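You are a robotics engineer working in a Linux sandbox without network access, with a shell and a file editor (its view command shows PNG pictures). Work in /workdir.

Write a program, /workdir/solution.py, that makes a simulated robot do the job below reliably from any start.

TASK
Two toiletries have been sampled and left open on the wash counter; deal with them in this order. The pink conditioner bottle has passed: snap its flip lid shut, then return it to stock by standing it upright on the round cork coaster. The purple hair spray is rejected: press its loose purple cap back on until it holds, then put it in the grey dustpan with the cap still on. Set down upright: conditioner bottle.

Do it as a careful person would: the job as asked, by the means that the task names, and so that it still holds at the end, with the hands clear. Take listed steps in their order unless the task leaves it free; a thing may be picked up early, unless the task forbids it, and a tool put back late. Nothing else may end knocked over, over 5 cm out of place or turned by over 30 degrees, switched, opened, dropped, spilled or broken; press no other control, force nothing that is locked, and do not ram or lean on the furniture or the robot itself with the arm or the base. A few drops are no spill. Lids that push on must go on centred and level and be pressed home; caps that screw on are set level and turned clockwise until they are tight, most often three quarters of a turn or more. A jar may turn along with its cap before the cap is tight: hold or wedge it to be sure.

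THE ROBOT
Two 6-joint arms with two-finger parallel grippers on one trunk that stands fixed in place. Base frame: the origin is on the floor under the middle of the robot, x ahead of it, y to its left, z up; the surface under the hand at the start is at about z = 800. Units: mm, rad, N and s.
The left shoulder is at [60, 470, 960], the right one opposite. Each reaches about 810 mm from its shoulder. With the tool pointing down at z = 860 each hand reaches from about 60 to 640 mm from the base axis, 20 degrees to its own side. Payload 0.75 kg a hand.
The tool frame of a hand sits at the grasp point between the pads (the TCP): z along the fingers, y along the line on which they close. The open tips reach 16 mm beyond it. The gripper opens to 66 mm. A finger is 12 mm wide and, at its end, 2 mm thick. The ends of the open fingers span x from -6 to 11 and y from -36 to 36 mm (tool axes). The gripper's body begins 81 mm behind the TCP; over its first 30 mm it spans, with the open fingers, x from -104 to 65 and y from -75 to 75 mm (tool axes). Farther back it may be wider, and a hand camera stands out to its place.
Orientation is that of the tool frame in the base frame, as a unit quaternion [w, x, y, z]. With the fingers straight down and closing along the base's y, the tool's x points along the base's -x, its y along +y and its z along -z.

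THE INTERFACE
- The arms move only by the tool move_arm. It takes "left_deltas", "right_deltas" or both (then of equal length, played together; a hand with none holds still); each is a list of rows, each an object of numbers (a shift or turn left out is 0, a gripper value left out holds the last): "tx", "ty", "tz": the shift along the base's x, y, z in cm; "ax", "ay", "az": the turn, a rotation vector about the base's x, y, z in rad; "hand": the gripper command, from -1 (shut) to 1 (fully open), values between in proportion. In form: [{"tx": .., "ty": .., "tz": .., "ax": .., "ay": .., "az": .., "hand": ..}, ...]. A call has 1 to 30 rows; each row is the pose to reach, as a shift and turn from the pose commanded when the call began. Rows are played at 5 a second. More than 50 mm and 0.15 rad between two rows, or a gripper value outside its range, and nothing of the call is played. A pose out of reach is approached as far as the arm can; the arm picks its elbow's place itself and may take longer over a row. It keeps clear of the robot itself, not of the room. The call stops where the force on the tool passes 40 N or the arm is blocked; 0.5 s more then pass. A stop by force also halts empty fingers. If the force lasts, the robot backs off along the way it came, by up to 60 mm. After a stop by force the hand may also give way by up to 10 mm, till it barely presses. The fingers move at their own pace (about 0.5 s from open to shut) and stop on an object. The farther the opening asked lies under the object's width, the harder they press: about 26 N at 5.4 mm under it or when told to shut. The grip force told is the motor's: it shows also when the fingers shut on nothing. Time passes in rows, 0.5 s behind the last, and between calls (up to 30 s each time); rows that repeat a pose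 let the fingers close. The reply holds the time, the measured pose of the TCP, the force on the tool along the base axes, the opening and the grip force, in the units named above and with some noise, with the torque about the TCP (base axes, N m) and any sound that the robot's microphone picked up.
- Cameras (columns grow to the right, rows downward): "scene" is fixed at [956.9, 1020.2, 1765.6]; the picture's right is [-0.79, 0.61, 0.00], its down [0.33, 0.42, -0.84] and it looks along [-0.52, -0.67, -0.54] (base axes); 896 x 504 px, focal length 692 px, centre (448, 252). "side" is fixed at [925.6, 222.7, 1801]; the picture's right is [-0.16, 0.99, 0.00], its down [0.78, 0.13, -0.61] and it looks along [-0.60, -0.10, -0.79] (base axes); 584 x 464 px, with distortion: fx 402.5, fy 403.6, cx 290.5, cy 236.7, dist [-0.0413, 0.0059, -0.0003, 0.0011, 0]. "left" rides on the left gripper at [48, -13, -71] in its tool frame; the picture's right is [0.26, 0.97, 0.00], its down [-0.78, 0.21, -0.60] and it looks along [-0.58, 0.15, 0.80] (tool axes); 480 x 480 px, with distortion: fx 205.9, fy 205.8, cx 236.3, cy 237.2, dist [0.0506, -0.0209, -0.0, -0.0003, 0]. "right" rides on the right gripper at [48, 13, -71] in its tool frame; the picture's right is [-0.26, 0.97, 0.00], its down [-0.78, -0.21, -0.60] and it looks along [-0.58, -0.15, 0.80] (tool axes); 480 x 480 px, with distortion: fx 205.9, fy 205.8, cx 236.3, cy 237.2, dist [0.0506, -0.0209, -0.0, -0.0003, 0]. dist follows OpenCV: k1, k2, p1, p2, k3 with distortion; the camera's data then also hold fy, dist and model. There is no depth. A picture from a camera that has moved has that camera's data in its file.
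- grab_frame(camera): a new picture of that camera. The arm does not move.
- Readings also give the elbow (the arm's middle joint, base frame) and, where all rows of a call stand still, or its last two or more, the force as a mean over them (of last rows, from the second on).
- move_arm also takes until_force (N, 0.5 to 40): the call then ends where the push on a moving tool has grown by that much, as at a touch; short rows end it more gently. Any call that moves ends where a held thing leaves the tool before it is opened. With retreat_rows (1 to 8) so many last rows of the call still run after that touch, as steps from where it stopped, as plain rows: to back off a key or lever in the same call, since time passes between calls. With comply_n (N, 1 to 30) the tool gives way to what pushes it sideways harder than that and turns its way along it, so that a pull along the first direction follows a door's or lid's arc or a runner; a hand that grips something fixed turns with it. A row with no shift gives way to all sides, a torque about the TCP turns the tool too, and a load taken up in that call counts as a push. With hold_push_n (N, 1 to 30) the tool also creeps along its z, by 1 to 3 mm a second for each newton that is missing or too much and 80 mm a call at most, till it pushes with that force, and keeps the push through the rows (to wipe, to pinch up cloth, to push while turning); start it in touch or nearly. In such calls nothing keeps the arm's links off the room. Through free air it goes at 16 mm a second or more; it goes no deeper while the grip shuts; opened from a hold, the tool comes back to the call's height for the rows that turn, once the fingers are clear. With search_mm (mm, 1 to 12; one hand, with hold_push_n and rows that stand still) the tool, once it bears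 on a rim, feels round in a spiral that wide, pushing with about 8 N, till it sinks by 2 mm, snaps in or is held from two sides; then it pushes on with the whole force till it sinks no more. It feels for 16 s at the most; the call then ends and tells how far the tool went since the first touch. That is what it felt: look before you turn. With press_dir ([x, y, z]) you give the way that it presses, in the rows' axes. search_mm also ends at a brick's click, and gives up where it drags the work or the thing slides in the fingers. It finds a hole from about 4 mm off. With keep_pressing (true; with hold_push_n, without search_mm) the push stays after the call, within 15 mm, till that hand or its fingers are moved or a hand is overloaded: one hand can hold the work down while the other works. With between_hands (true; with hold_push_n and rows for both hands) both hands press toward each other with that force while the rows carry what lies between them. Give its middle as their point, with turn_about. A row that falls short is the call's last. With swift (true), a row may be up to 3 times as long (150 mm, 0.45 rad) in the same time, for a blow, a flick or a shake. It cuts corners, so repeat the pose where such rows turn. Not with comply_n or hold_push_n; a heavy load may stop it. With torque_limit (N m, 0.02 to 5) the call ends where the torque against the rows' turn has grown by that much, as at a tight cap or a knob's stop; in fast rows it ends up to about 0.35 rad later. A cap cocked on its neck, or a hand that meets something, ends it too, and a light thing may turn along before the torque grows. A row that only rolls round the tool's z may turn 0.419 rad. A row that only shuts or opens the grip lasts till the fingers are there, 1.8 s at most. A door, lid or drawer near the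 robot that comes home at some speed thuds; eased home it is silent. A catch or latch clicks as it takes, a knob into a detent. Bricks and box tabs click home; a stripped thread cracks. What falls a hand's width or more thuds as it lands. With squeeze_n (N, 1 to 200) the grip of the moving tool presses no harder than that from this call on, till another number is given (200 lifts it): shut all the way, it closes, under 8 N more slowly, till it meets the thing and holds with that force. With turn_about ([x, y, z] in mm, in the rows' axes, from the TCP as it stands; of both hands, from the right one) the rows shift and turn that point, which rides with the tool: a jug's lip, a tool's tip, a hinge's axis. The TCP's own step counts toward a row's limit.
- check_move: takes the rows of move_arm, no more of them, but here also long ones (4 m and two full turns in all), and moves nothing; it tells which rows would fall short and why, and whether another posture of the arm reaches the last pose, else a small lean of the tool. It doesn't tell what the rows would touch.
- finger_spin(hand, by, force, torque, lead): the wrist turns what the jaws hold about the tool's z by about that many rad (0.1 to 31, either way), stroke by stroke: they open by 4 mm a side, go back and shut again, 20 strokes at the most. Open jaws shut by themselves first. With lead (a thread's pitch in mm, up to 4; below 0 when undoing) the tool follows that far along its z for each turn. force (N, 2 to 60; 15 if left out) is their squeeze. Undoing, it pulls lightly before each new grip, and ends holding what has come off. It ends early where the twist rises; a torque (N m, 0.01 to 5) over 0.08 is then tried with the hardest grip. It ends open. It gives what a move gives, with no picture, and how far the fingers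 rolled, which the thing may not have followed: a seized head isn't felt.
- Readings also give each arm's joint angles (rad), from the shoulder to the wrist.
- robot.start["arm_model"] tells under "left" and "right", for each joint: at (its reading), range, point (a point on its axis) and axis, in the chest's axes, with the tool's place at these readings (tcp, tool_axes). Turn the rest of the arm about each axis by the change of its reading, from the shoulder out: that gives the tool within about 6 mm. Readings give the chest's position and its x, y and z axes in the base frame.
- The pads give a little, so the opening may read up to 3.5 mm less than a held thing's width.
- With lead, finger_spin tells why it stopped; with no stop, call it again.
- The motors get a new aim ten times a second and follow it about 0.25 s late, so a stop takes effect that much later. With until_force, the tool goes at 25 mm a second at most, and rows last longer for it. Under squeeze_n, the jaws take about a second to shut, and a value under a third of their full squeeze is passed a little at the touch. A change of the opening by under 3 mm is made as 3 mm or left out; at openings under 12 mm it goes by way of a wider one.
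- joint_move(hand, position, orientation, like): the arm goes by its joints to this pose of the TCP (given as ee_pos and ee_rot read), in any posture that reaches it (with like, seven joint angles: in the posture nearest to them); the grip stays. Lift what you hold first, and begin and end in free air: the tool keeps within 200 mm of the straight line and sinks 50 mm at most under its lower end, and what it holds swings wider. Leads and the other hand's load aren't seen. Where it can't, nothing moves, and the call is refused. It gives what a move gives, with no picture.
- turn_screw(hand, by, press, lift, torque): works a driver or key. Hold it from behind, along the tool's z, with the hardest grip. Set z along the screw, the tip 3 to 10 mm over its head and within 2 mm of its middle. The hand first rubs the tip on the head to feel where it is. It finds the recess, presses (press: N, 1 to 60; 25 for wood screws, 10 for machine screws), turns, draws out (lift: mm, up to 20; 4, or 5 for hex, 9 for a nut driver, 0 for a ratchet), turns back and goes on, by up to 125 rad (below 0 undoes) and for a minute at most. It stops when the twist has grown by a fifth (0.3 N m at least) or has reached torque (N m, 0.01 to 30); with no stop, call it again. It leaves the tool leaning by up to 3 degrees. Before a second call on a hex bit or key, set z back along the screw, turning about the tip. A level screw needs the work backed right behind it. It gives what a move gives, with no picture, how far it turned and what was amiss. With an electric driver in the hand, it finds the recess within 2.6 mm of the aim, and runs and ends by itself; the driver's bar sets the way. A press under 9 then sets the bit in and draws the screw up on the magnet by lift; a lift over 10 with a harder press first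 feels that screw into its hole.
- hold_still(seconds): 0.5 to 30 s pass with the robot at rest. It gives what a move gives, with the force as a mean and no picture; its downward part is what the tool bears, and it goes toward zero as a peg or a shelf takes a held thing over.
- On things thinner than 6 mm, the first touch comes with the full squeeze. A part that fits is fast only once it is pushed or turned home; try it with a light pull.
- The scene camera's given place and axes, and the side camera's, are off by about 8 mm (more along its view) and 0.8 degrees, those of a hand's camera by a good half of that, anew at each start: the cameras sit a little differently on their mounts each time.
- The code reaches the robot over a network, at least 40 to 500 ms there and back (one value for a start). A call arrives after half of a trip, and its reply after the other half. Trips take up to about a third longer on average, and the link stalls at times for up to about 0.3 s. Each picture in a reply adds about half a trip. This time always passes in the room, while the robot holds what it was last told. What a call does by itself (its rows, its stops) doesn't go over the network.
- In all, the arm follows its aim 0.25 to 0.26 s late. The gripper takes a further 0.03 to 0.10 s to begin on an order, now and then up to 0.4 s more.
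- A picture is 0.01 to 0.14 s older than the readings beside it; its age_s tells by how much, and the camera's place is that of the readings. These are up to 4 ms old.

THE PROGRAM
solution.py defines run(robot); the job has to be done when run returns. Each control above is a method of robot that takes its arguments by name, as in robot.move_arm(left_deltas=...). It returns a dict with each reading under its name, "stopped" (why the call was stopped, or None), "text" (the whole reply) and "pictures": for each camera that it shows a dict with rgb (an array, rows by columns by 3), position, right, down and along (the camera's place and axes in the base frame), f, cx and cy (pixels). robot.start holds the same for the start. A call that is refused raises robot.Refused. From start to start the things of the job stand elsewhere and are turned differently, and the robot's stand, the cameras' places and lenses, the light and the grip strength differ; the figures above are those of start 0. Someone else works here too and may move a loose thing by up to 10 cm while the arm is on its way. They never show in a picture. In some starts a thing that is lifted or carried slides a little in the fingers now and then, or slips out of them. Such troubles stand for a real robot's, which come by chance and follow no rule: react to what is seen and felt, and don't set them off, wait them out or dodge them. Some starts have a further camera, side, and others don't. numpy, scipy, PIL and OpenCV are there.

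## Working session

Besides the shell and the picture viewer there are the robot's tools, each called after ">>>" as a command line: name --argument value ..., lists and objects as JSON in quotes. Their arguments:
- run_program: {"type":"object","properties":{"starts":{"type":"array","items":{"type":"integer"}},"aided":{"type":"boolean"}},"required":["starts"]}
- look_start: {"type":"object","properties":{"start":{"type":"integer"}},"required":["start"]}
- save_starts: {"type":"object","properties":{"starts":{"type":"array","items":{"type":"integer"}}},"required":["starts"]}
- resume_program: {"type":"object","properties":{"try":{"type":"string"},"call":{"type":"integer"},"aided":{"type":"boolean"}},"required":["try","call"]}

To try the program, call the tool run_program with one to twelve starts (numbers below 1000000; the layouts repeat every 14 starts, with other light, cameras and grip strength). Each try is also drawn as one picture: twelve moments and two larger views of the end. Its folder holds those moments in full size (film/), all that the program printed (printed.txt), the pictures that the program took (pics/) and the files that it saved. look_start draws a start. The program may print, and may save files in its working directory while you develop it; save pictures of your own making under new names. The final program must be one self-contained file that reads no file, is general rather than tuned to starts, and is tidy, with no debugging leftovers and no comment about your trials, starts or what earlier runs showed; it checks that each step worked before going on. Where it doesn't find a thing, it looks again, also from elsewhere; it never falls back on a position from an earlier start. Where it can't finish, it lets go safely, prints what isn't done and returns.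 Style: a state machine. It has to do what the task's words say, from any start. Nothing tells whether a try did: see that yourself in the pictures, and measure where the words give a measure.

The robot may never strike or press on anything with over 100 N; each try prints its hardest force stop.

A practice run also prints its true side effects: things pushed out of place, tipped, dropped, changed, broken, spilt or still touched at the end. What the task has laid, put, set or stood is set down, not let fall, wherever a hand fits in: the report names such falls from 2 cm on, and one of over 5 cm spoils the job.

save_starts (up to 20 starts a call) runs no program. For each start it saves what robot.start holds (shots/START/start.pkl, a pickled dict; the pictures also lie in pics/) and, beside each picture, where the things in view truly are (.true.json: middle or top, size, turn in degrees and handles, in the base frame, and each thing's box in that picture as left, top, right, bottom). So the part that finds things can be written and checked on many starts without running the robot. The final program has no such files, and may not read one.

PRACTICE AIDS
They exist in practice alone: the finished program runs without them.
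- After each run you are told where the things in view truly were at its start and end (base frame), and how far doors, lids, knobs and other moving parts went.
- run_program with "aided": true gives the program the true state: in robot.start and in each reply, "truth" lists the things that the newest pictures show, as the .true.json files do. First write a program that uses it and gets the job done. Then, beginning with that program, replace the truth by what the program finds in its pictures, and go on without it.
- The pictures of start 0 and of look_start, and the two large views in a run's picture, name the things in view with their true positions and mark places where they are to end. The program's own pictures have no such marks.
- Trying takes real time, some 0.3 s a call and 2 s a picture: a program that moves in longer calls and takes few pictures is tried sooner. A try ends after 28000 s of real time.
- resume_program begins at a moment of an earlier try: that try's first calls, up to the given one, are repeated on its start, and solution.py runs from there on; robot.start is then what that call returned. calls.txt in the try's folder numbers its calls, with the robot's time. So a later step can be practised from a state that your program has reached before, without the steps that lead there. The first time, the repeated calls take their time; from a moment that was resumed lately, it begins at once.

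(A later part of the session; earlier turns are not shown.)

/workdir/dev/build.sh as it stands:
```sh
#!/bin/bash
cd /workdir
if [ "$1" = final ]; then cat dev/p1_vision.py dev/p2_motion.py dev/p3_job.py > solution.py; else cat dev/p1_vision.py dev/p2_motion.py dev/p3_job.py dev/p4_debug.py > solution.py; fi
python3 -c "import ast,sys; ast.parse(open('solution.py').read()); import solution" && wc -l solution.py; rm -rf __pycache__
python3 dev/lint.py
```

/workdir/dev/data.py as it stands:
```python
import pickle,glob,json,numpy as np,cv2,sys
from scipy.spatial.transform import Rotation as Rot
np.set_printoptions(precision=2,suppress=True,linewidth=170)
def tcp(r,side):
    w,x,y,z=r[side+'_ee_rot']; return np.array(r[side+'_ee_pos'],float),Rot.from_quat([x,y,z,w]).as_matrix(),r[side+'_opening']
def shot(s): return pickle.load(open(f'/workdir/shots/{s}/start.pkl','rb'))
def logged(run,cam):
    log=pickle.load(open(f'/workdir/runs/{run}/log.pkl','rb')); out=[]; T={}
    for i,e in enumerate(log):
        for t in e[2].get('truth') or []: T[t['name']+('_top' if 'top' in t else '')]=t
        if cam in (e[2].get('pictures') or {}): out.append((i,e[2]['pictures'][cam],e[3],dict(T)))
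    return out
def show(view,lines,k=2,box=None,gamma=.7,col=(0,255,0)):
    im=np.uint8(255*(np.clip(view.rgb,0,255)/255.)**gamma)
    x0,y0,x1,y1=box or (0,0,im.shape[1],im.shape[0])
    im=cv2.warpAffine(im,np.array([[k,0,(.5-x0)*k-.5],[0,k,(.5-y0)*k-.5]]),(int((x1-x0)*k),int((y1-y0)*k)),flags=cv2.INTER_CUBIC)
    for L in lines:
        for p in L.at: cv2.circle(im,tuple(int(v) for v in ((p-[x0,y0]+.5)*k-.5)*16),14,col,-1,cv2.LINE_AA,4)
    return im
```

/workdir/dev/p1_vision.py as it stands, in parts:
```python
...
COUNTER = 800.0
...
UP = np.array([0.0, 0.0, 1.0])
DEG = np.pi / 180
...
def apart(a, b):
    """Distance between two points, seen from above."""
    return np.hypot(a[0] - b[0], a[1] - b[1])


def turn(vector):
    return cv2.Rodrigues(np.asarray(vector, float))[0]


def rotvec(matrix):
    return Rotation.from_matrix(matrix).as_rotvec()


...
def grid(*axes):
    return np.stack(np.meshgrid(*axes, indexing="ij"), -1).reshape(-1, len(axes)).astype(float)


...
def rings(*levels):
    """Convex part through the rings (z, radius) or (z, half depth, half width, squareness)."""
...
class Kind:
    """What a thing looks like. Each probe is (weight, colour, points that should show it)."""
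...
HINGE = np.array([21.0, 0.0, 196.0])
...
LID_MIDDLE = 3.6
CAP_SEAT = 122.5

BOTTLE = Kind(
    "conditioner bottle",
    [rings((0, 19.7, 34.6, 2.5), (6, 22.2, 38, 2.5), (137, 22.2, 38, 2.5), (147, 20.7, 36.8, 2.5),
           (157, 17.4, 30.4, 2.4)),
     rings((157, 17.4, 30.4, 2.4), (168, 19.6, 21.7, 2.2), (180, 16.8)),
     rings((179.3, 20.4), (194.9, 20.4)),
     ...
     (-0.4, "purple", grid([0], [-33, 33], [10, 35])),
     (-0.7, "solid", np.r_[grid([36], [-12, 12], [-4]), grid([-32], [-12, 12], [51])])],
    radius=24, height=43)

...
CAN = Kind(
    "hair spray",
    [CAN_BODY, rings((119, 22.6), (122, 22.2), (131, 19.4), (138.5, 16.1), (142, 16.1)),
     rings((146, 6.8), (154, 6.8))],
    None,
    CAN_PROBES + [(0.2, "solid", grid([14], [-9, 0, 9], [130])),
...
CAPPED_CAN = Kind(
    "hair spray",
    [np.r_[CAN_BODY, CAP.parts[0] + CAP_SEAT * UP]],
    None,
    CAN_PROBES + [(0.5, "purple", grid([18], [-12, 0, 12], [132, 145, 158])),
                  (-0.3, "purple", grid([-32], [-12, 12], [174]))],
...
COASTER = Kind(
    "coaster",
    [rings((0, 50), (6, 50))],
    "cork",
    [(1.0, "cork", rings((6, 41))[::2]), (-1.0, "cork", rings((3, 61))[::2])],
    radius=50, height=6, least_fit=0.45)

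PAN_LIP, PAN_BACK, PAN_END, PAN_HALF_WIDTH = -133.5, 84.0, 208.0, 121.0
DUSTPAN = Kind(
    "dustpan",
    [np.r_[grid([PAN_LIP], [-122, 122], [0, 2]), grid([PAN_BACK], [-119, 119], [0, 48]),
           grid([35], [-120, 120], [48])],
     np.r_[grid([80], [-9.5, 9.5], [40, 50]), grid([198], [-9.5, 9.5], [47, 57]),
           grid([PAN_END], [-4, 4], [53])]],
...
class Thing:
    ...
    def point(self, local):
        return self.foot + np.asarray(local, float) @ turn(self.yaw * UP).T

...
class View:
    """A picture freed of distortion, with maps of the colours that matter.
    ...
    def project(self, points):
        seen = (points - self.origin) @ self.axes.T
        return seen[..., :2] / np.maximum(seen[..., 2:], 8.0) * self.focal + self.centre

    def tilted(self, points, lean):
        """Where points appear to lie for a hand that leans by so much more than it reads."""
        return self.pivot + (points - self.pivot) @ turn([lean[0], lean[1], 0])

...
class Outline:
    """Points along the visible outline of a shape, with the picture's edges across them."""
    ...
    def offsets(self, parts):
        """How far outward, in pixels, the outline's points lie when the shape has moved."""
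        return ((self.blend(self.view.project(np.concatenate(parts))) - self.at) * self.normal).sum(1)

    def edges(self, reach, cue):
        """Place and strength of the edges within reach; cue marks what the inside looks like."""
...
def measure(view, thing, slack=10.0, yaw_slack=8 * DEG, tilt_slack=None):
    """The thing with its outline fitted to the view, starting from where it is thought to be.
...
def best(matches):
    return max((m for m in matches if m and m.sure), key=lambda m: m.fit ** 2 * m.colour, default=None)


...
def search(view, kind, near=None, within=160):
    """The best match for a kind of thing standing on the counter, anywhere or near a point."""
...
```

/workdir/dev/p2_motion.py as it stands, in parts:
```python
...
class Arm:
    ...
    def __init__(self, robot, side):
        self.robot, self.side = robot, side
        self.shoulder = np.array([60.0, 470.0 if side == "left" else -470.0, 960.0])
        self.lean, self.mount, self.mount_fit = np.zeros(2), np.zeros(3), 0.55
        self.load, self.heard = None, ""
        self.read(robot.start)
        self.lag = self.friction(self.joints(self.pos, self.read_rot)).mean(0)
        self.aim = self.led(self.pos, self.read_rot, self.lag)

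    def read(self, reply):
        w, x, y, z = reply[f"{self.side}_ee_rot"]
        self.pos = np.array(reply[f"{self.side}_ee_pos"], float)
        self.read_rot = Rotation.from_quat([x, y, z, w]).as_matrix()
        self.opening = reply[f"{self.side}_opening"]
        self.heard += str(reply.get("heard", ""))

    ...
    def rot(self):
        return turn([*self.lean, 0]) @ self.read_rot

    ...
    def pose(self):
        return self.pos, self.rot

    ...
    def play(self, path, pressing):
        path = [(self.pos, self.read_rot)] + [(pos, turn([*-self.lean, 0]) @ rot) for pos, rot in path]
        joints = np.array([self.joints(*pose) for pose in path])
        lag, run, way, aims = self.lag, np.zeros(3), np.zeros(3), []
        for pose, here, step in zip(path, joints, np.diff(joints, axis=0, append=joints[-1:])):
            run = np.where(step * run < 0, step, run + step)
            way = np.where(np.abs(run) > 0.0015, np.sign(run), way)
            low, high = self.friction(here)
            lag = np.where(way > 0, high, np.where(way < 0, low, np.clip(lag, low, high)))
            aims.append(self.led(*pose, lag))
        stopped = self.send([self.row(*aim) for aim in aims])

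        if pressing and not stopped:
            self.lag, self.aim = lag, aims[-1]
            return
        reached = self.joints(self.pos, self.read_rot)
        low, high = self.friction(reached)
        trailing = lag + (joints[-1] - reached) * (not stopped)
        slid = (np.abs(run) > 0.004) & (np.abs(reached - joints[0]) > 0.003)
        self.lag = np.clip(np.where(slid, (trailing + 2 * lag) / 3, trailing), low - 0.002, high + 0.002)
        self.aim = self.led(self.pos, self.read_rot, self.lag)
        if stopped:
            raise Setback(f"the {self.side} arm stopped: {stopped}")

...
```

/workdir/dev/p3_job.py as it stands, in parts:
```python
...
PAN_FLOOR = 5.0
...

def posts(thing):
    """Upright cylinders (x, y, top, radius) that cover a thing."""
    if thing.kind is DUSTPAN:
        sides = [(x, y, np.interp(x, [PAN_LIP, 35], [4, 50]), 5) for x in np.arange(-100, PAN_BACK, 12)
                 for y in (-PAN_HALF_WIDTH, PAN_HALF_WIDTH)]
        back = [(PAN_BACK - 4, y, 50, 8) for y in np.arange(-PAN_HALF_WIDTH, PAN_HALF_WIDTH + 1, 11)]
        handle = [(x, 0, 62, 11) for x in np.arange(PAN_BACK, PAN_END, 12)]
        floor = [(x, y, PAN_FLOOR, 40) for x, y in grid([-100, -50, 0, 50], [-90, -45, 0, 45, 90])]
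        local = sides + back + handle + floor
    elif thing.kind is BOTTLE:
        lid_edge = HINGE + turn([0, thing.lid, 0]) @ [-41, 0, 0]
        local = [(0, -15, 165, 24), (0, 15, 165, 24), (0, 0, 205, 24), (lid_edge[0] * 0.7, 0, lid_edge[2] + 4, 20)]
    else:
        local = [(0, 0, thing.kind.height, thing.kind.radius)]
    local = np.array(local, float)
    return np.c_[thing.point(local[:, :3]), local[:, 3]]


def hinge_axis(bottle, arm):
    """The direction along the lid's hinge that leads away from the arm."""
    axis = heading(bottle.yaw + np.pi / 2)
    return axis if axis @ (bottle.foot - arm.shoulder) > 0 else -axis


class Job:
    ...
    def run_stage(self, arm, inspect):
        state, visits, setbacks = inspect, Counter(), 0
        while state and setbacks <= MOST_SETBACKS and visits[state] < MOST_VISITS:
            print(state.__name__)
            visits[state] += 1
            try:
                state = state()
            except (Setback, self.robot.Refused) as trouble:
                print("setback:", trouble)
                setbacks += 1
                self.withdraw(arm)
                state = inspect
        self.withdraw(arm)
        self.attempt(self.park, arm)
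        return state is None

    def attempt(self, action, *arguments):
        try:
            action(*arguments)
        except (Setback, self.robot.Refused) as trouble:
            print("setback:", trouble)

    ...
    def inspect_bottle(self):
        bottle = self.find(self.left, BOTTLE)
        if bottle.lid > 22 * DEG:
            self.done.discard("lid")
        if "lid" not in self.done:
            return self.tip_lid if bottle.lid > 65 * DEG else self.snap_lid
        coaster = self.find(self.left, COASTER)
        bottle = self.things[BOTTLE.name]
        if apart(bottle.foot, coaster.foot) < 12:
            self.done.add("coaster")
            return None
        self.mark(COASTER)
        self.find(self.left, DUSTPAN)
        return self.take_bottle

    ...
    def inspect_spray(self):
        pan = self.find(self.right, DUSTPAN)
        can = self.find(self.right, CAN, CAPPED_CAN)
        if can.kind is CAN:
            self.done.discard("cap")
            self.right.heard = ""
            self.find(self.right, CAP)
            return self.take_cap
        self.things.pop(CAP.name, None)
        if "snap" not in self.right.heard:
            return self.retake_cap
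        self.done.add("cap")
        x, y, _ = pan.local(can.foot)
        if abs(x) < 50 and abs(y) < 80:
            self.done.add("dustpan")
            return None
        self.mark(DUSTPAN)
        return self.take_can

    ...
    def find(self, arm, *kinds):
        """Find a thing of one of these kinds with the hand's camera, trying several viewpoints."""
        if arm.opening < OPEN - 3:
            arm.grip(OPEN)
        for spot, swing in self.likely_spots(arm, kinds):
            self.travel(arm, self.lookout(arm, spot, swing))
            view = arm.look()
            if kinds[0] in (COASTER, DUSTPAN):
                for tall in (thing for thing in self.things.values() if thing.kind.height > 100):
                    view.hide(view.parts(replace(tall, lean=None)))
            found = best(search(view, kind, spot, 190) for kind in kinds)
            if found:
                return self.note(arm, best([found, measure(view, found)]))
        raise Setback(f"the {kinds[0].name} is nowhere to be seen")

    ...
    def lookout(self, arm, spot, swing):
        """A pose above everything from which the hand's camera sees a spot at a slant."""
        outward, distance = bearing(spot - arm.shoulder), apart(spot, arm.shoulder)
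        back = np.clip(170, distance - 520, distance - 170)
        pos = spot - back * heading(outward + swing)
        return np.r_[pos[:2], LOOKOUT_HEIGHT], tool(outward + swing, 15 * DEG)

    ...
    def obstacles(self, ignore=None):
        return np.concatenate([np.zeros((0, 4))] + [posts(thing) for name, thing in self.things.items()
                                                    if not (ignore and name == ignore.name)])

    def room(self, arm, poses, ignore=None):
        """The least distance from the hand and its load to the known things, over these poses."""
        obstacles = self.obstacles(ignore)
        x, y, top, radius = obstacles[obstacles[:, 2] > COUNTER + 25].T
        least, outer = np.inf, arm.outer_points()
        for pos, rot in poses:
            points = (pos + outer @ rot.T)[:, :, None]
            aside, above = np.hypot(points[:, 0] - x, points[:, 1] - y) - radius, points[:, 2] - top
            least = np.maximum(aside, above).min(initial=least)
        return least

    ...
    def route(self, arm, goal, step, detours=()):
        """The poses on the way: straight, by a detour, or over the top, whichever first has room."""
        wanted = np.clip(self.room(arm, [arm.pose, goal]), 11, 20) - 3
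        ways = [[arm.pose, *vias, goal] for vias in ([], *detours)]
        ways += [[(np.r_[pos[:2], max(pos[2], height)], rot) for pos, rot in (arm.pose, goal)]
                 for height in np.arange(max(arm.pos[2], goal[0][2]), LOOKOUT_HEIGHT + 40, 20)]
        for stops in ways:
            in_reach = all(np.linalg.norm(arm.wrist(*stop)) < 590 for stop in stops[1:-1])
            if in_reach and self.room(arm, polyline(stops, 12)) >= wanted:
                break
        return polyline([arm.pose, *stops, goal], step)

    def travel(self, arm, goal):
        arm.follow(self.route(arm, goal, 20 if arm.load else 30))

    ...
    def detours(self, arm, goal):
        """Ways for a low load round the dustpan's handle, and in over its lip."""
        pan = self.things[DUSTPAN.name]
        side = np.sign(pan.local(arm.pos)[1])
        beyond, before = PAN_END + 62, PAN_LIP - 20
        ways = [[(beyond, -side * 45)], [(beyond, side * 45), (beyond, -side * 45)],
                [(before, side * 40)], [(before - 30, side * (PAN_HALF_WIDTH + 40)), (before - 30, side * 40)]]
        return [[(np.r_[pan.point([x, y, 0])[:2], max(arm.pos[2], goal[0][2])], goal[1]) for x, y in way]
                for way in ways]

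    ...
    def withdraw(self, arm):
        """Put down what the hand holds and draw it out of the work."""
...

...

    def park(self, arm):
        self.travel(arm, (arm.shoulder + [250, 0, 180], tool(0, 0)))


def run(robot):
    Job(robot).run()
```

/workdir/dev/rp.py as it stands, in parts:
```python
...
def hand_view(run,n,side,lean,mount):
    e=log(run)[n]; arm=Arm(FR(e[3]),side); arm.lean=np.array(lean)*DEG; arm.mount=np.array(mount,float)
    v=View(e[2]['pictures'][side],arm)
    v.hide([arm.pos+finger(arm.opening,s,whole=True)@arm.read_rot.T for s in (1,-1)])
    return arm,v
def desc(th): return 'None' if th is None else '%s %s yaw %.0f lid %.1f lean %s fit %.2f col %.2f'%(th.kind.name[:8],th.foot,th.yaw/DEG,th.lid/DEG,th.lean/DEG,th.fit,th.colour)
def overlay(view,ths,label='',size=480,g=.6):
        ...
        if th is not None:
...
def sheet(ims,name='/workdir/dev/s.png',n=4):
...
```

```bash
cd /workdir/dev; cat > h3.py <<'EOF'
from rp import *
ims=[]
for run,n,side,lean,M,true in [('015_start0',45,'left',(-1.9,2.8),(1.4,-1.3,-2.2),(420,-70)),('015_start1',41,'left',(2.9,-1.9),(2.4,-.4,2.3),(370,-70)),('015_start0',81,'right',(0,0),(.7,1.7,-3.1),(420,-70)),('015_start1',115,'right',(0,0),(1.5,1.5,.9),(370,-70))]:
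    arm,v=hand_view(run,n,side,lean,M)
    m=search(v,DUSTPAN,np.array([*true,800]),190); m=best([m,measure(v,m)]); print(desc(m))
    m2=m
    for k in range(3): m2=measure(v,m2,10,8*DEG,3*DEG); print('   ',desc(m2))
    im=overlay(v,[m,m2],str(n)); ims.append(cv2.resize(im[0:330,20:400],None,fx=2.5,fy=2.5,interpolation=cv2.INTER_CUBIC))
sheet(ims,n=2)
EOF
python3 h3.py
```

```text
dustpan [421.  -92.1 803.9] yaw 89 lid 0.0 lean [-1.9  2.8] fit 0.63 col 0.80
    dustpan [416.4 -83.5 799.4] yaw 88 lid 0.0 lean [-0.8  3.7] fit 0.63 col 0.80
    dustpan [422.4 -57.6 797.2] yaw 88 lid 0.0 lean [2.2 2.6] fit 0.69 col 0.79
    dustpan [424.3 -54.3 796.1] yaw 88 lid 0.0 lean [2.8 2.3] fit 0.68 col 0.79
dustpan [364.4 -56.1 803.3] yaw 91 lid 0.0 lean [ 2.9 -1.9] fit 0.67 col 0.82
    dustpan [371.9 -47.5 799.7] yaw 91 lid 0.0 lean [ 4.7 -3.2] fit 0.70 col 0.81
    dustpan [372.9 -46.2 799.2] yaw 90 lid 0.0 lean [ 5.  -3.4] fit 0.70 col 0.81
    dustpan [373.1 -46.1 799.1] yaw 90 lid 0.0 lean [ 5.  -3.5] fit 0.70 col 0.81
dustpan [429.9 -68.3 809. ] yaw 91 lid 0.0 lean [0. 0.] fit 0.71 col 1.00
    dustpan [417.6 -63.2 799.5] yaw 90 lid 0.0 lean [0.9 2.8] fit 0.75 col 1.00
    dustpan [414.7 -64.8 796.4] yaw 90 lid 0.0 lean [0.5 3.4] fit 0.75 col 1.00
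    dustpan [414.4 -65.7 795.4] yaw 90 lid 0.0 lean [0.3 3.5] fit 0.75 col 1.00
dustpan [374.7 -75.8 791.5] yaw 96 lid 0.0 lean [0. 0.] fit 0.61 col 0.96
    dustpan [359.9 -69.6 790.8] yaw 95 lid 0.0 lean [1.2 3.1] fit 0.72 col 1.00
    dustpan [358.  -68.9 790.3] yaw 95 lid 0.0 lean [1.4 3.5] fit 0.73 col 1.00
    dustpan [357.2 -68.9 790.3] yaw 95 lid 0.0 lean [1.4 3.6] fit 0.72 col 1.00
```

View /workdir/dev/s.png

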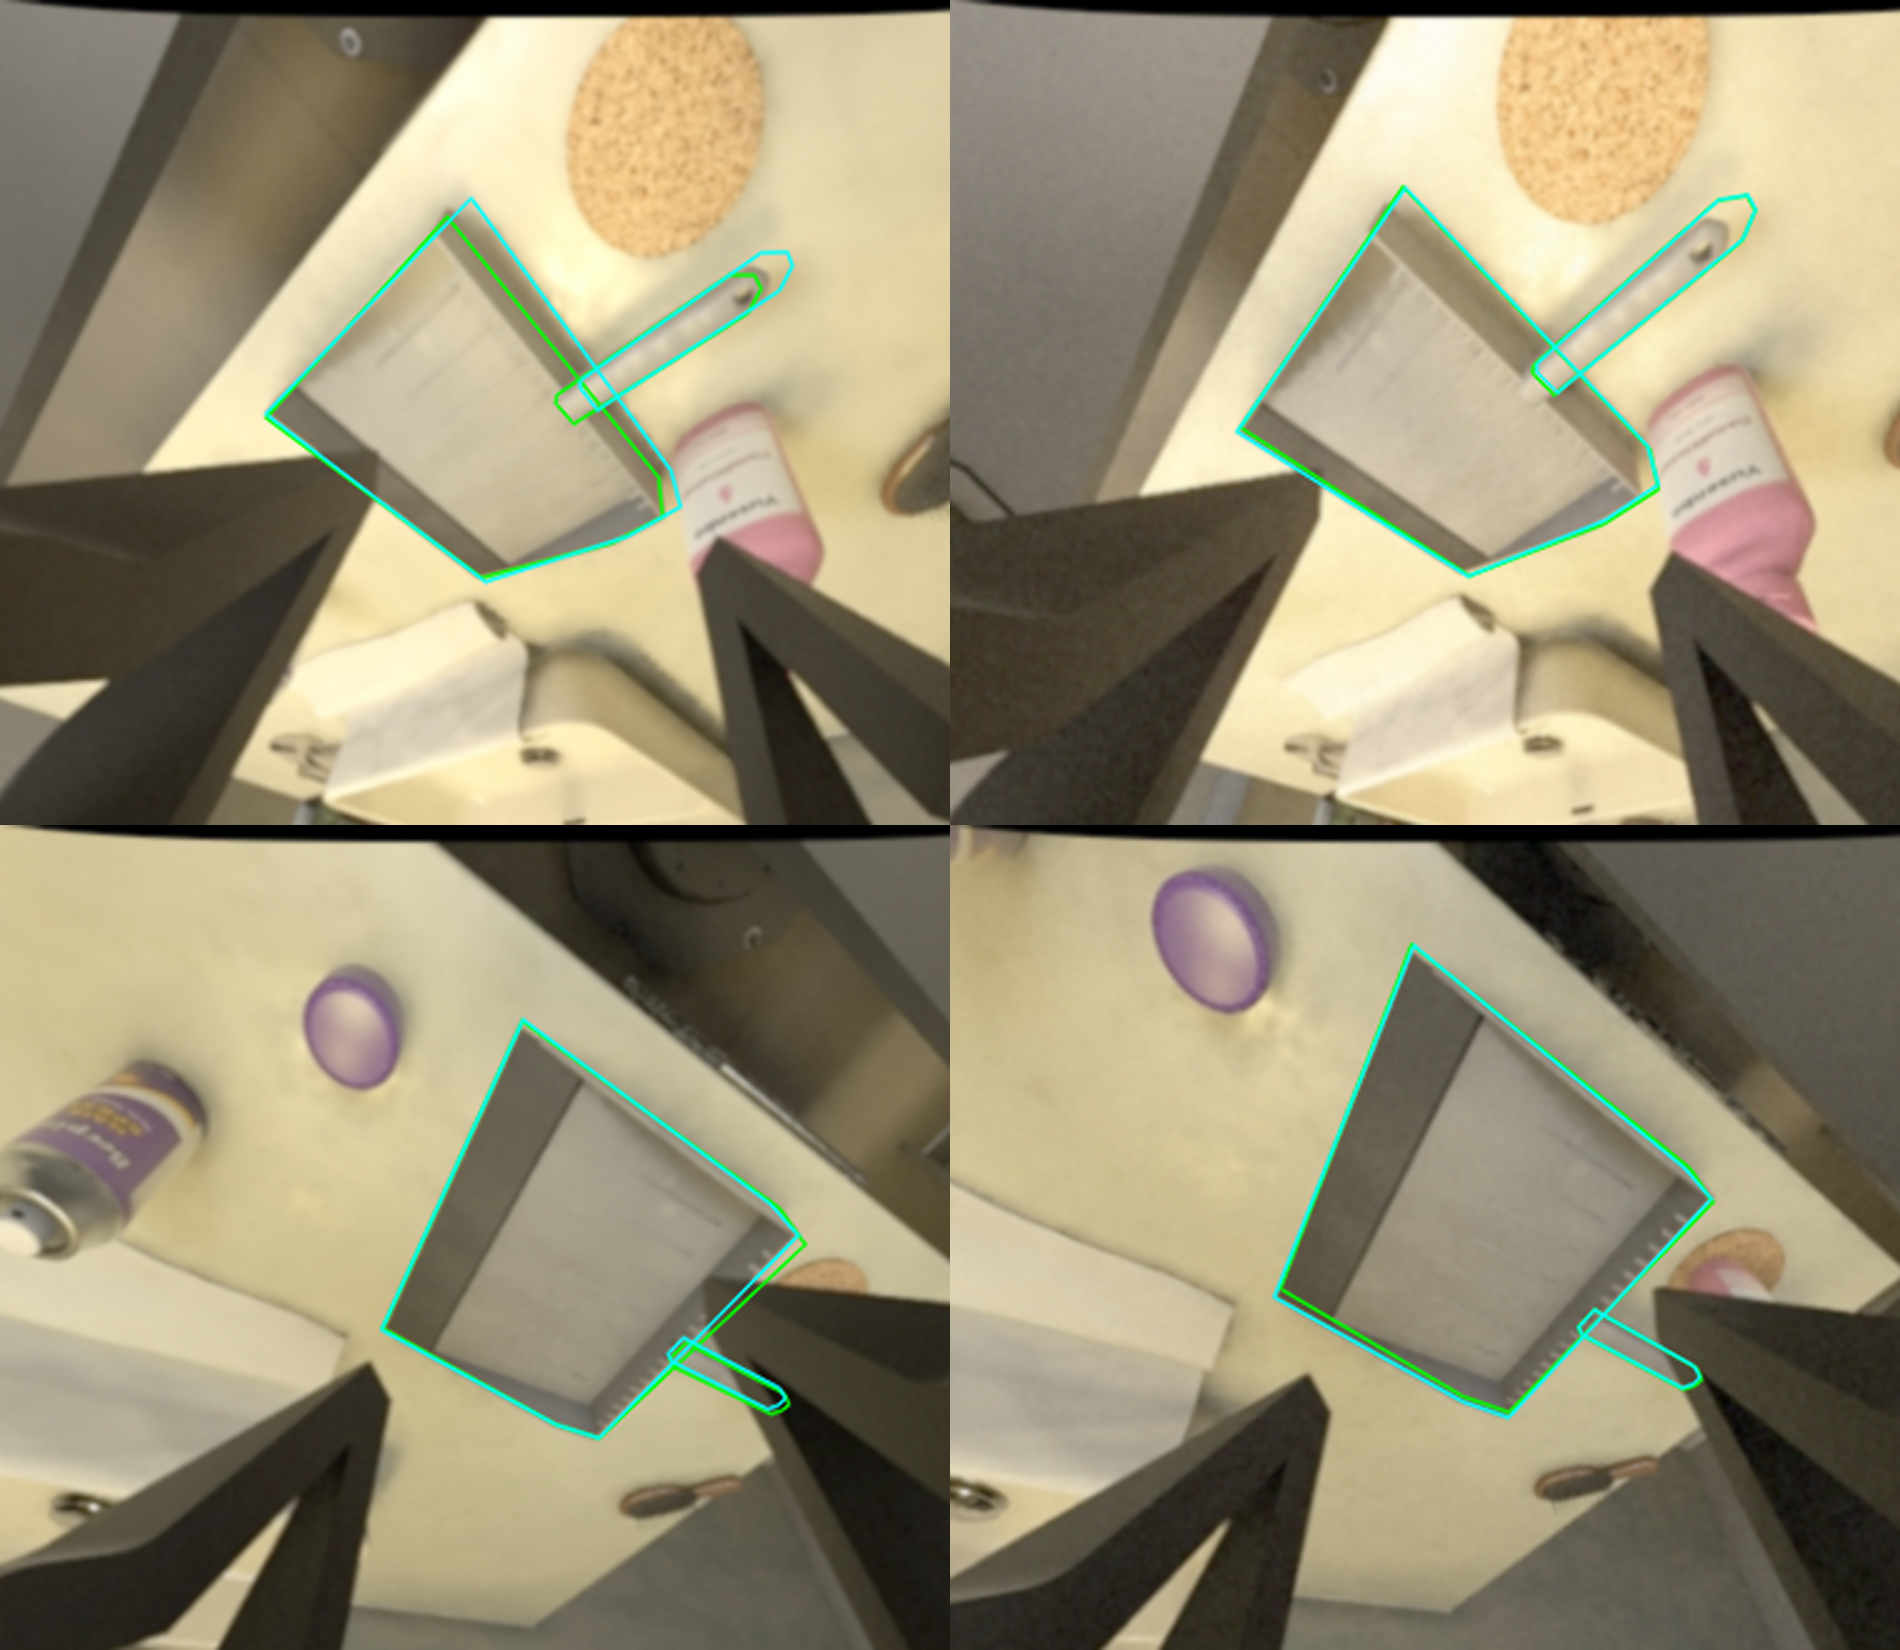

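```bash
cd /workdir/dev; python3 - <<'EOF'
import json,glob
for f in sorted(glob.glob('/workdir/shots/0/pics/*scene*true.json')):
    for t in (lambda d: d if isinstance(d,list) else d.get('things',d))(json.load(open(f))):
        if 'dust' in str(t): print(t)
EOF
cat > h4.py <<'EOF'
from rp import *
from data import shot
import json,glob
def pan_parts(q):
    lip,lipw,bb,bbw,bt,btw,h,kx,kw,hw,hz0,hx1,hz1,hx2,th=q
    return [np.r_[grid([lip],[-lipw,lipw],[0,2]),grid([bb],[-bbw,bbw],[0]),grid([bt],[-btw,btw],[h]),grid([kx],[-kw,kw],[h])],
      np.r_[grid([78],[-hw,hw],[hz0-th,hz0]),grid([hx1],[-hw,hw],[hz1-th,hz1]),grid([hx2],[-4,4],[hz1-th/2+1])]]
q0=np.array([-133.5,122,84,119,84,119,48,35,120,9.5,50,198,57,208,10.])
qs=np.array([1.5,1.5,6,6,6,6,4,10,6,1.5,4,6,4,3,2.])
V=[]
for run,n,side,lean,M,true in [('015_start0',45,'left',(-1.9,2.8),(1.4,-1.3,-2.2),(420,-70)),('015_start1',41,'left',(2.9,-1.9),(2.4,-.4,2.3),(370,-70)),('015_start1',84,'left',(2.5,-2.5),(2.4,-.4,2.3),(370,-70)),('015_start0',81,'right',(1.8,1.2),(.7,1.7,-3.1),(420,-70)),('015_start1',115,'right',(3.8,-.2),(1.5,1.5,.9),(370,-70))]:
    arm,v=hand_view(run,n,side,lean,M); V.append((v,np.array([*true,800.]),1))
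for s in range(40):
    r=shot(s)
    for cam in ('scene','side'):
        if cam in r['pictures']:
            T=json.load(open(glob.glob(f'/workdir/shots/{s}/pics/*{cam}*true.json')[0])); T=T if isinstance(T,list) else T['things']
            t=[t for t in T if t['name']=='dustpan' and 'top' in t]
            if t: V.append((View(r['pictures'][cam]),np.array([*t[0]['top'][:2],800.]),0))
poses=[]
for v,t,hand in V:
    m=search(v,DUSTPAN,t,60)
    poses.append(None if m is None or m.fit<.55 else np.r_[m.foot,m.lean,m.yaw])
V=[(a,b) for a,b in zip(V,poses) if b is not None]; print(len(V))
q=q0.copy()
def shp(v,p,q): return [v.tilted(p[:3]+part@turn(p[5]*UP).T,p[3:5]) for part in pan_parts(q)]
for it,blur in enumerate([3,3,2.5,2,2,1.5,1.5,1.2,1,1,1,1]):
    A=np.eye(len(q)); b=-(q-q0)/qs; back=[]; fits=[]
    for (v,t,hand),p in V:
        ps=np.array([15,15,6 if hand else 12,.7*DEG if hand else .4*DEG,.7*DEG if hand else .4*DEG,5*DEG]); p0=np.r_[p[:2],800,v.lean,p[5]]
        o=Outline(v,shp(v,p,q)); w,st=o.edges(10,v.colours['solid'])
        Jp=np.column_stack([100*o.offsets(shp(v,p+d,q)) for d in np.diag(ps/100)]); Jq=np.column_stack([100*o.offsets(shp(v,p,q+d)) for d in np.diag(qs/100)])
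        pull=st*np.exp(-.5*(w/blur)**2); f=pull.sum(1)/(pull.sum(1)+.15); miss=(pull*w).sum(1)/(pull.sum(1)+1e-9); W=f*.3/blur**2*(3 if hand else 1); fits.append(f.mean())
        App=(Jp.T*W)@Jp+np.eye(6); Apq=(Jp.T*W)@Jq; bp=(Jp.T*W)@miss-(p-p0)/ps
        A+=(Jq.T*W)@Jq-Apq.T@np.linalg.solve(App,Apq); b+=(Jq.T*W)@miss-Apq.T@np.linalg.solve(App,bp); back.append((p,ps,App,Apq,bp))
    dq=np.linalg.solve(A,b); q+=dq*qs
    for p,ps,App,Apq,bp in back: p+=ps*np.linalg.solve(App,bp-Apq@dq)
    print(q,np.mean(fits).round(3),np.round(fits[:5],2)*100)
for (v,t,hand),p in V[:5]: print(p[:3]-t,p[3:]/DEG)
print('mean err',np.mean([p[:3]-t for (v,t,h),p in V],0))
ims=[]
for (v,t,hand),p in V[:2]+V[3:5]:
    im=np.ascontiguousarray(np.uint8(255*(np.clip(v.rgb,0,255)/255.)**.6)); im=cv2.resize(im,None,fx=2.5,fy=2.5,interpolation=cv2.INTER_CUBIC)
    for part in shp(v,p,q): cv2.polylines(im,[cv2.convexHull(np.int32(((v.project(part)+.5)*2.5-.5)*8))],True,(0,255,0),1,cv2.LINE_AA,3)
    ims.append(im[80:700,250:950])
sheet(ims,n=2)
EOF
python3 h4.py
```

```text
{'name': 'dustpan', 'top': [420.0, -70.0, 805.0], 'size': [143.0, 202.0], 'yaw': -90.0}
{'name': 'dustpan', 'centre': [420.0, -32.0, 832.0], 'size': [343.0, 245.0, 64.0], 'yaw': -90.0, 'tilt': 0, 'foot_top_z': [800.0, 864.0], 'handles': [[420.0, 87.0, 849.0]], 'box': [251, 279, 396, 369]}
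74
[-133.37  121.36   87.76  119.8    80.41  119.56   49.32   31.89  120.11    9.68   50.74  196.89   58.16  208.69    9.08] 0.763 [73. 78. 67. 84. 81.]
[-133.39  121.19   90.92  120.02   79.07  119.55   50.21   31.58  120.01    9.76   51.38  195.02   58.37  207.99    9.12] 0.774 [74. 80. 71. 84. 82.]
[-133.33  121.01   93.05  120.1    78.47  119.65   50.84   31.22  119.83    9.92   52.02  194.42   58.46  207.56    9.47] 0.765 [74. 82. 74. 83. 81.]
[-133.3   120.82   94.23  119.96   78.44  119.78   51.05   30.59  119.8    10.07   52.11  194.67   58.94  207.94    9.82] 0.753 [78. 82. 74. 82. 79.]
[-133.38  120.68   94.52  120.01   78.28  119.84   51.08   30.38  119.83   10.08   52.52  194.26   58.88  208.17   10.15] 0.756 [81. 82. 74. 82. 80.]
[-133.38  120.62   94.69  120.12   78.47  119.86   50.98   30.41  119.92   10.25   52.35  194.57   59.03  208.48   10.45] 0.738 [79. 81. 73. 81. 78.]
[-133.47  120.61   94.65  120.14   78.39  119.97   50.98   29.97  119.84   10.3    52.24  194.53   59.    208.52   10.46] 0.739 [79. 81. 73. 81. 78.]
[-133.49  120.64   94.65  120.28   78.55  119.99   50.79   30.06  119.96   10.46   51.82  194.94   58.86  208.61   10.28] 0.725 [77. 80. 71. 79. 77.]
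[-133.5   120.67   94.63  120.44   78.67  120.03   50.7    29.74  119.93   10.63   51.4   195.12   58.63  208.67    9.93] 0.714 [76. 78. 70. 78. 76.]
[-133.55  120.71   94.59  120.5    78.62  120.02   50.71   29.83  119.93   10.67   51.23  195.35   58.57  208.61    9.83] 0.715 [76. 78. 70. 79. 76.]
[-133.58  120.72   94.55  120.51   78.6   120.04   50.7    29.68  119.92   10.68   51.22  195.69   58.54  208.49    9.79] 0.715 [76. 79. 70. 79. 76.]
[-133.64  120.74   94.48  120.54   78.54  120.02   50.7    29.79  119.93   10.68   51.17  195.74   58.49  208.37    9.79] 0.715 [75. 78. 70. 79. 76.]
[-1.78 -9.76 -4.08] [-0.08  3.37 88.18]
[-1.63  1.13 -2.85] [ 2.74 -2.5  90.63]
[ 0.49  1.23 -3.23] [ 2.82 -2.76 90.54]
[-0.3   8.22  1.88] [ 1.11  2.29 90.46]
[-4.94 10.63  1.45] [ 3.31  1.7  95.39]
mean err [ 0.53  1.25 -0.05]
```

View /workdir/dev/s.png

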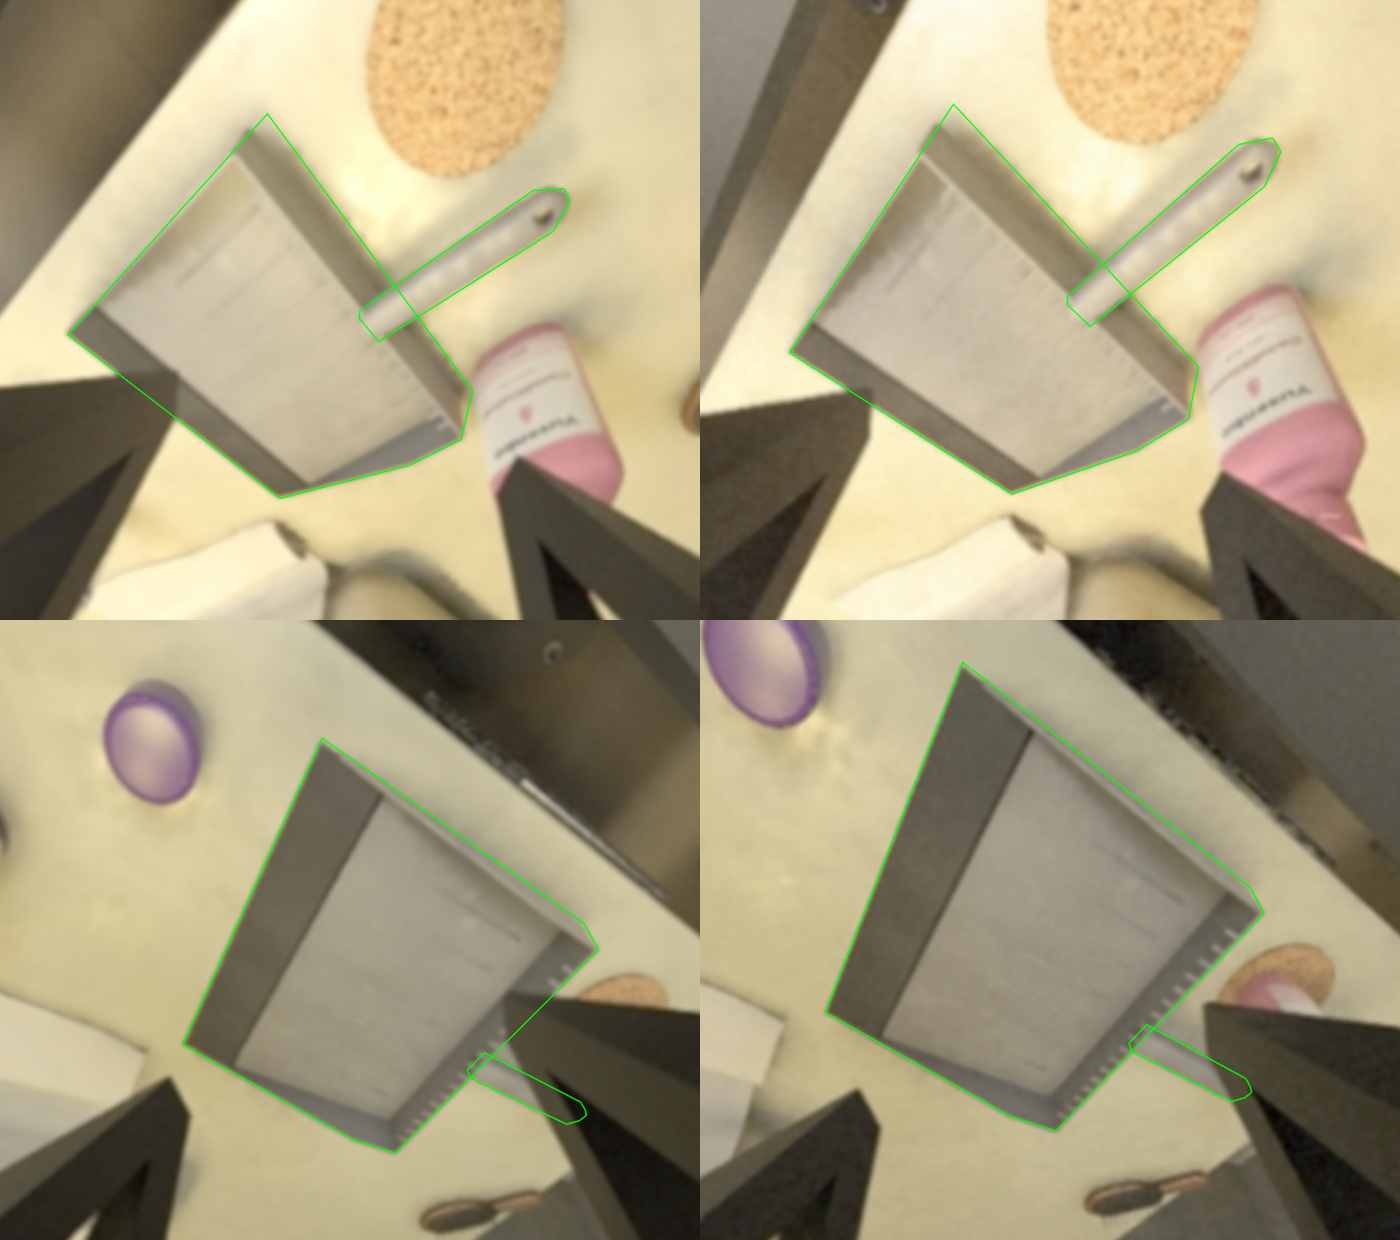

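```bash
cd /workdir; python3 - <<'EOF'
p='dev/p1_vision.py'; s=open(p).read()
def sub(a,b,new):
    global s
    i=s.index(a); j=s.index(b,i) if b else len(s)
    s=s[:i]+new+s[j:]
sub('PAN_LIP, PAN_BACK','    "solid",\n    [(0.6','''PAN_LIP, PAN_BACK, PAN_END, PAN_HALF_WIDTH = -133.5, 78.5, 208.5, 120.5
PAN_SHADOW = 15.0
DUSTPAN = Kind(
    "dustpan",
    [np.r_[grid([PAN_LIP, PAN_BACK + PAN_SHADOW], [-PAN_HALF_WIDTH, PAN_HALF_WIDTH], [0, 1.5]),
           grid([30, PAN_BACK], [-120, 120], [50.7])],
     np.r_[grid([PAN_BACK], [-10.5, 10.5], [41.5, 51]), grid([196], [-10.5, 10.5], [49, 58.5]),
           grid([PAN_END], [-4, 4], [54.5])]],
''')
open(p,'w').write(s)
p='dev/p2_motion.py'; s=open(p).read()
s=s.replace('''        self.read(robot.start)
''','''        self.read(robot.start)
        self.home = self.pose
''')
s=s.replace("lag, run, way, aims = self.lag","lag, gone, way, aims = self.lag")
s=s.replace('''            run = np.where(step * run < 0, step, run + step)
            way = np.where(np.abs(run) > 0.0015, np.sign(run), way)''','''            gone = np.where(step * gone < 0, step, gone + step)
            way = np.where(np.abs(gone) > 0.0015, np.sign(gone), way)''')
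s=s.replace("(np.abs(run) > 0.004)","(np.abs(gone) > 0.004)")
open(p,'w').write(s)
p='dev/p3_job.py'; s=open(p).read()
sub('def posts(','def hinge_axis','''def posts(thing):
    """Upright cylinders (x, y, top, radius, height) that cover a thing."""
    if thing.kind is DUSTPAN:
        sides = [(x, y, np.interp(x, [PAN_LIP, 30], [4, 52]), 5) for x in np.arange(-100, PAN_BACK, 12)
                 for y in (-PAN_HALF_WIDTH, PAN_HALF_WIDTH)]
        back = [(PAN_BACK - 4, y, 52, 8) for y in np.arange(-PAN_HALF_WIDTH, PAN_HALF_WIDTH + 1, 10)]
        handle = [(x, 0, 64, 12) for x in np.linspace(PAN_BACK, PAN_END - 8, 11)]
        floor = [(x, y, PAN_FLOOR, 40) for x, y in grid([-100, -50, 0, 50], [-90, -45, 0, 45, 90])]
        local = sides + back + handle + floor
    elif thing.kind is BOTTLE:
        lid_edge = HINGE + turn([0, thing.lid, 0]) @ [-41, 0, 0]
        local = [(0, -15, 165, 24), (0, 15, 165, 24), (0, 0, 205, 24), (lid_edge[0] * 0.7, 0, lid_edge[2] + 4, 20)]
    else:
        local = [(0, 0, thing.kind.height, thing.kind.radius)]
    local = np.array(local, float)
    return np.c_[thing.point(local[:, :3]), local[:, 3], local[:, 2]]


''')
s=s.replace("np.zeros((0, 4))","np.zeros((0, 5))")
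s=s.replace("x, y, top, radius = obstacles[obstacles[:, 2] > COUNTER + 25].T","x, y, top, radius, _ = obstacles[obstacles[:, 4] > 10].T")
s=s.replace("wanted = np.clip(self.room(arm, [arm.pose, goal]), 11, 20) - 3","wanted = np.clip(self.room(arm, [arm.pose, goal]), 12, 30) - 4")
s=s.replace("beyond, before = PAN_END + 62, PAN_LIP - 20","beyond, before = PAN_END + 74, PAN_LIP - 20")
s=s.replace('''        self.withdraw(arm)
        self.attempt(self.park, arm)''','''        self.withdraw(arm)
        self.attempt(self.travel, arm, arm.home)''')
sub('    def park(','def run(robot)','\n')
s=s.replace('''        if apart(bottle.foot, coaster.foot) < 12:
''','''        if apart(bottle.point(BOTTLE_FOOT).T, coaster.foot).max() < COASTER.radius:
''')
s=s.replace('''        pan = self.find(self.right, DUSTPAN)
        can = self.find(self.right, CAN, CAPPED_CAN)
''','''        can = self.find(self.right, CAN, CAPPED_CAN)
        pan = self.find(self.right, DUSTPAN)
''')
s=s.replace('''            self.travel(arm, self.lookout(arm, spot, swing))
''','''            pose = self.lookout(arm, spot, swing)
            if np.linalg.norm(pose[0] - arm.pos) > 30 or np.linalg.norm(rotvec(pose[1] @ arm.rot.T)) > 10 * DEG:
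                self.travel(arm, pose)
''')
s=s.replace('''        coaster = self.find(self.left, COASTER)
        bottle = self.things[BOTTLE.name]
''','''        coaster = self.find(self.left, COASTER)
''')
open(p,'w').write(s)
p='dev/p1_vision.py'; s=open(p).read()
s=s.replace('''CAP_SEAT = 122.5
''','''BOTTLE_FOOT = rings((0, 19.7, 34.6, 2.5))
CAP_SEAT = 122.5
''')
open(p,'w').write(s)
EOF
sed -i "s/            if s.is_local() and not s.is_referenced.*//" dev/lint.py; dev/build.sh; cd dev; python3 t1.py DUSTPAN 0 40 | tail -8
```

```text
1297 solution.py
unused globals set()
dustpan ok 112 wrong 0 none [(23, 'side'), (28, 'scene'), (32, 'side'), (34, 'scene')] 4 time 0.45809556245803834
  ok err/q/score pct [ 1.13  3.6  13.06 32.13 44.23  0.42  0.58  0.7   0.8   0.83  0.57  0.69  0.93  1.    1.    0.27  0.39  0.66  0.75  0.79]
  wrong []
```

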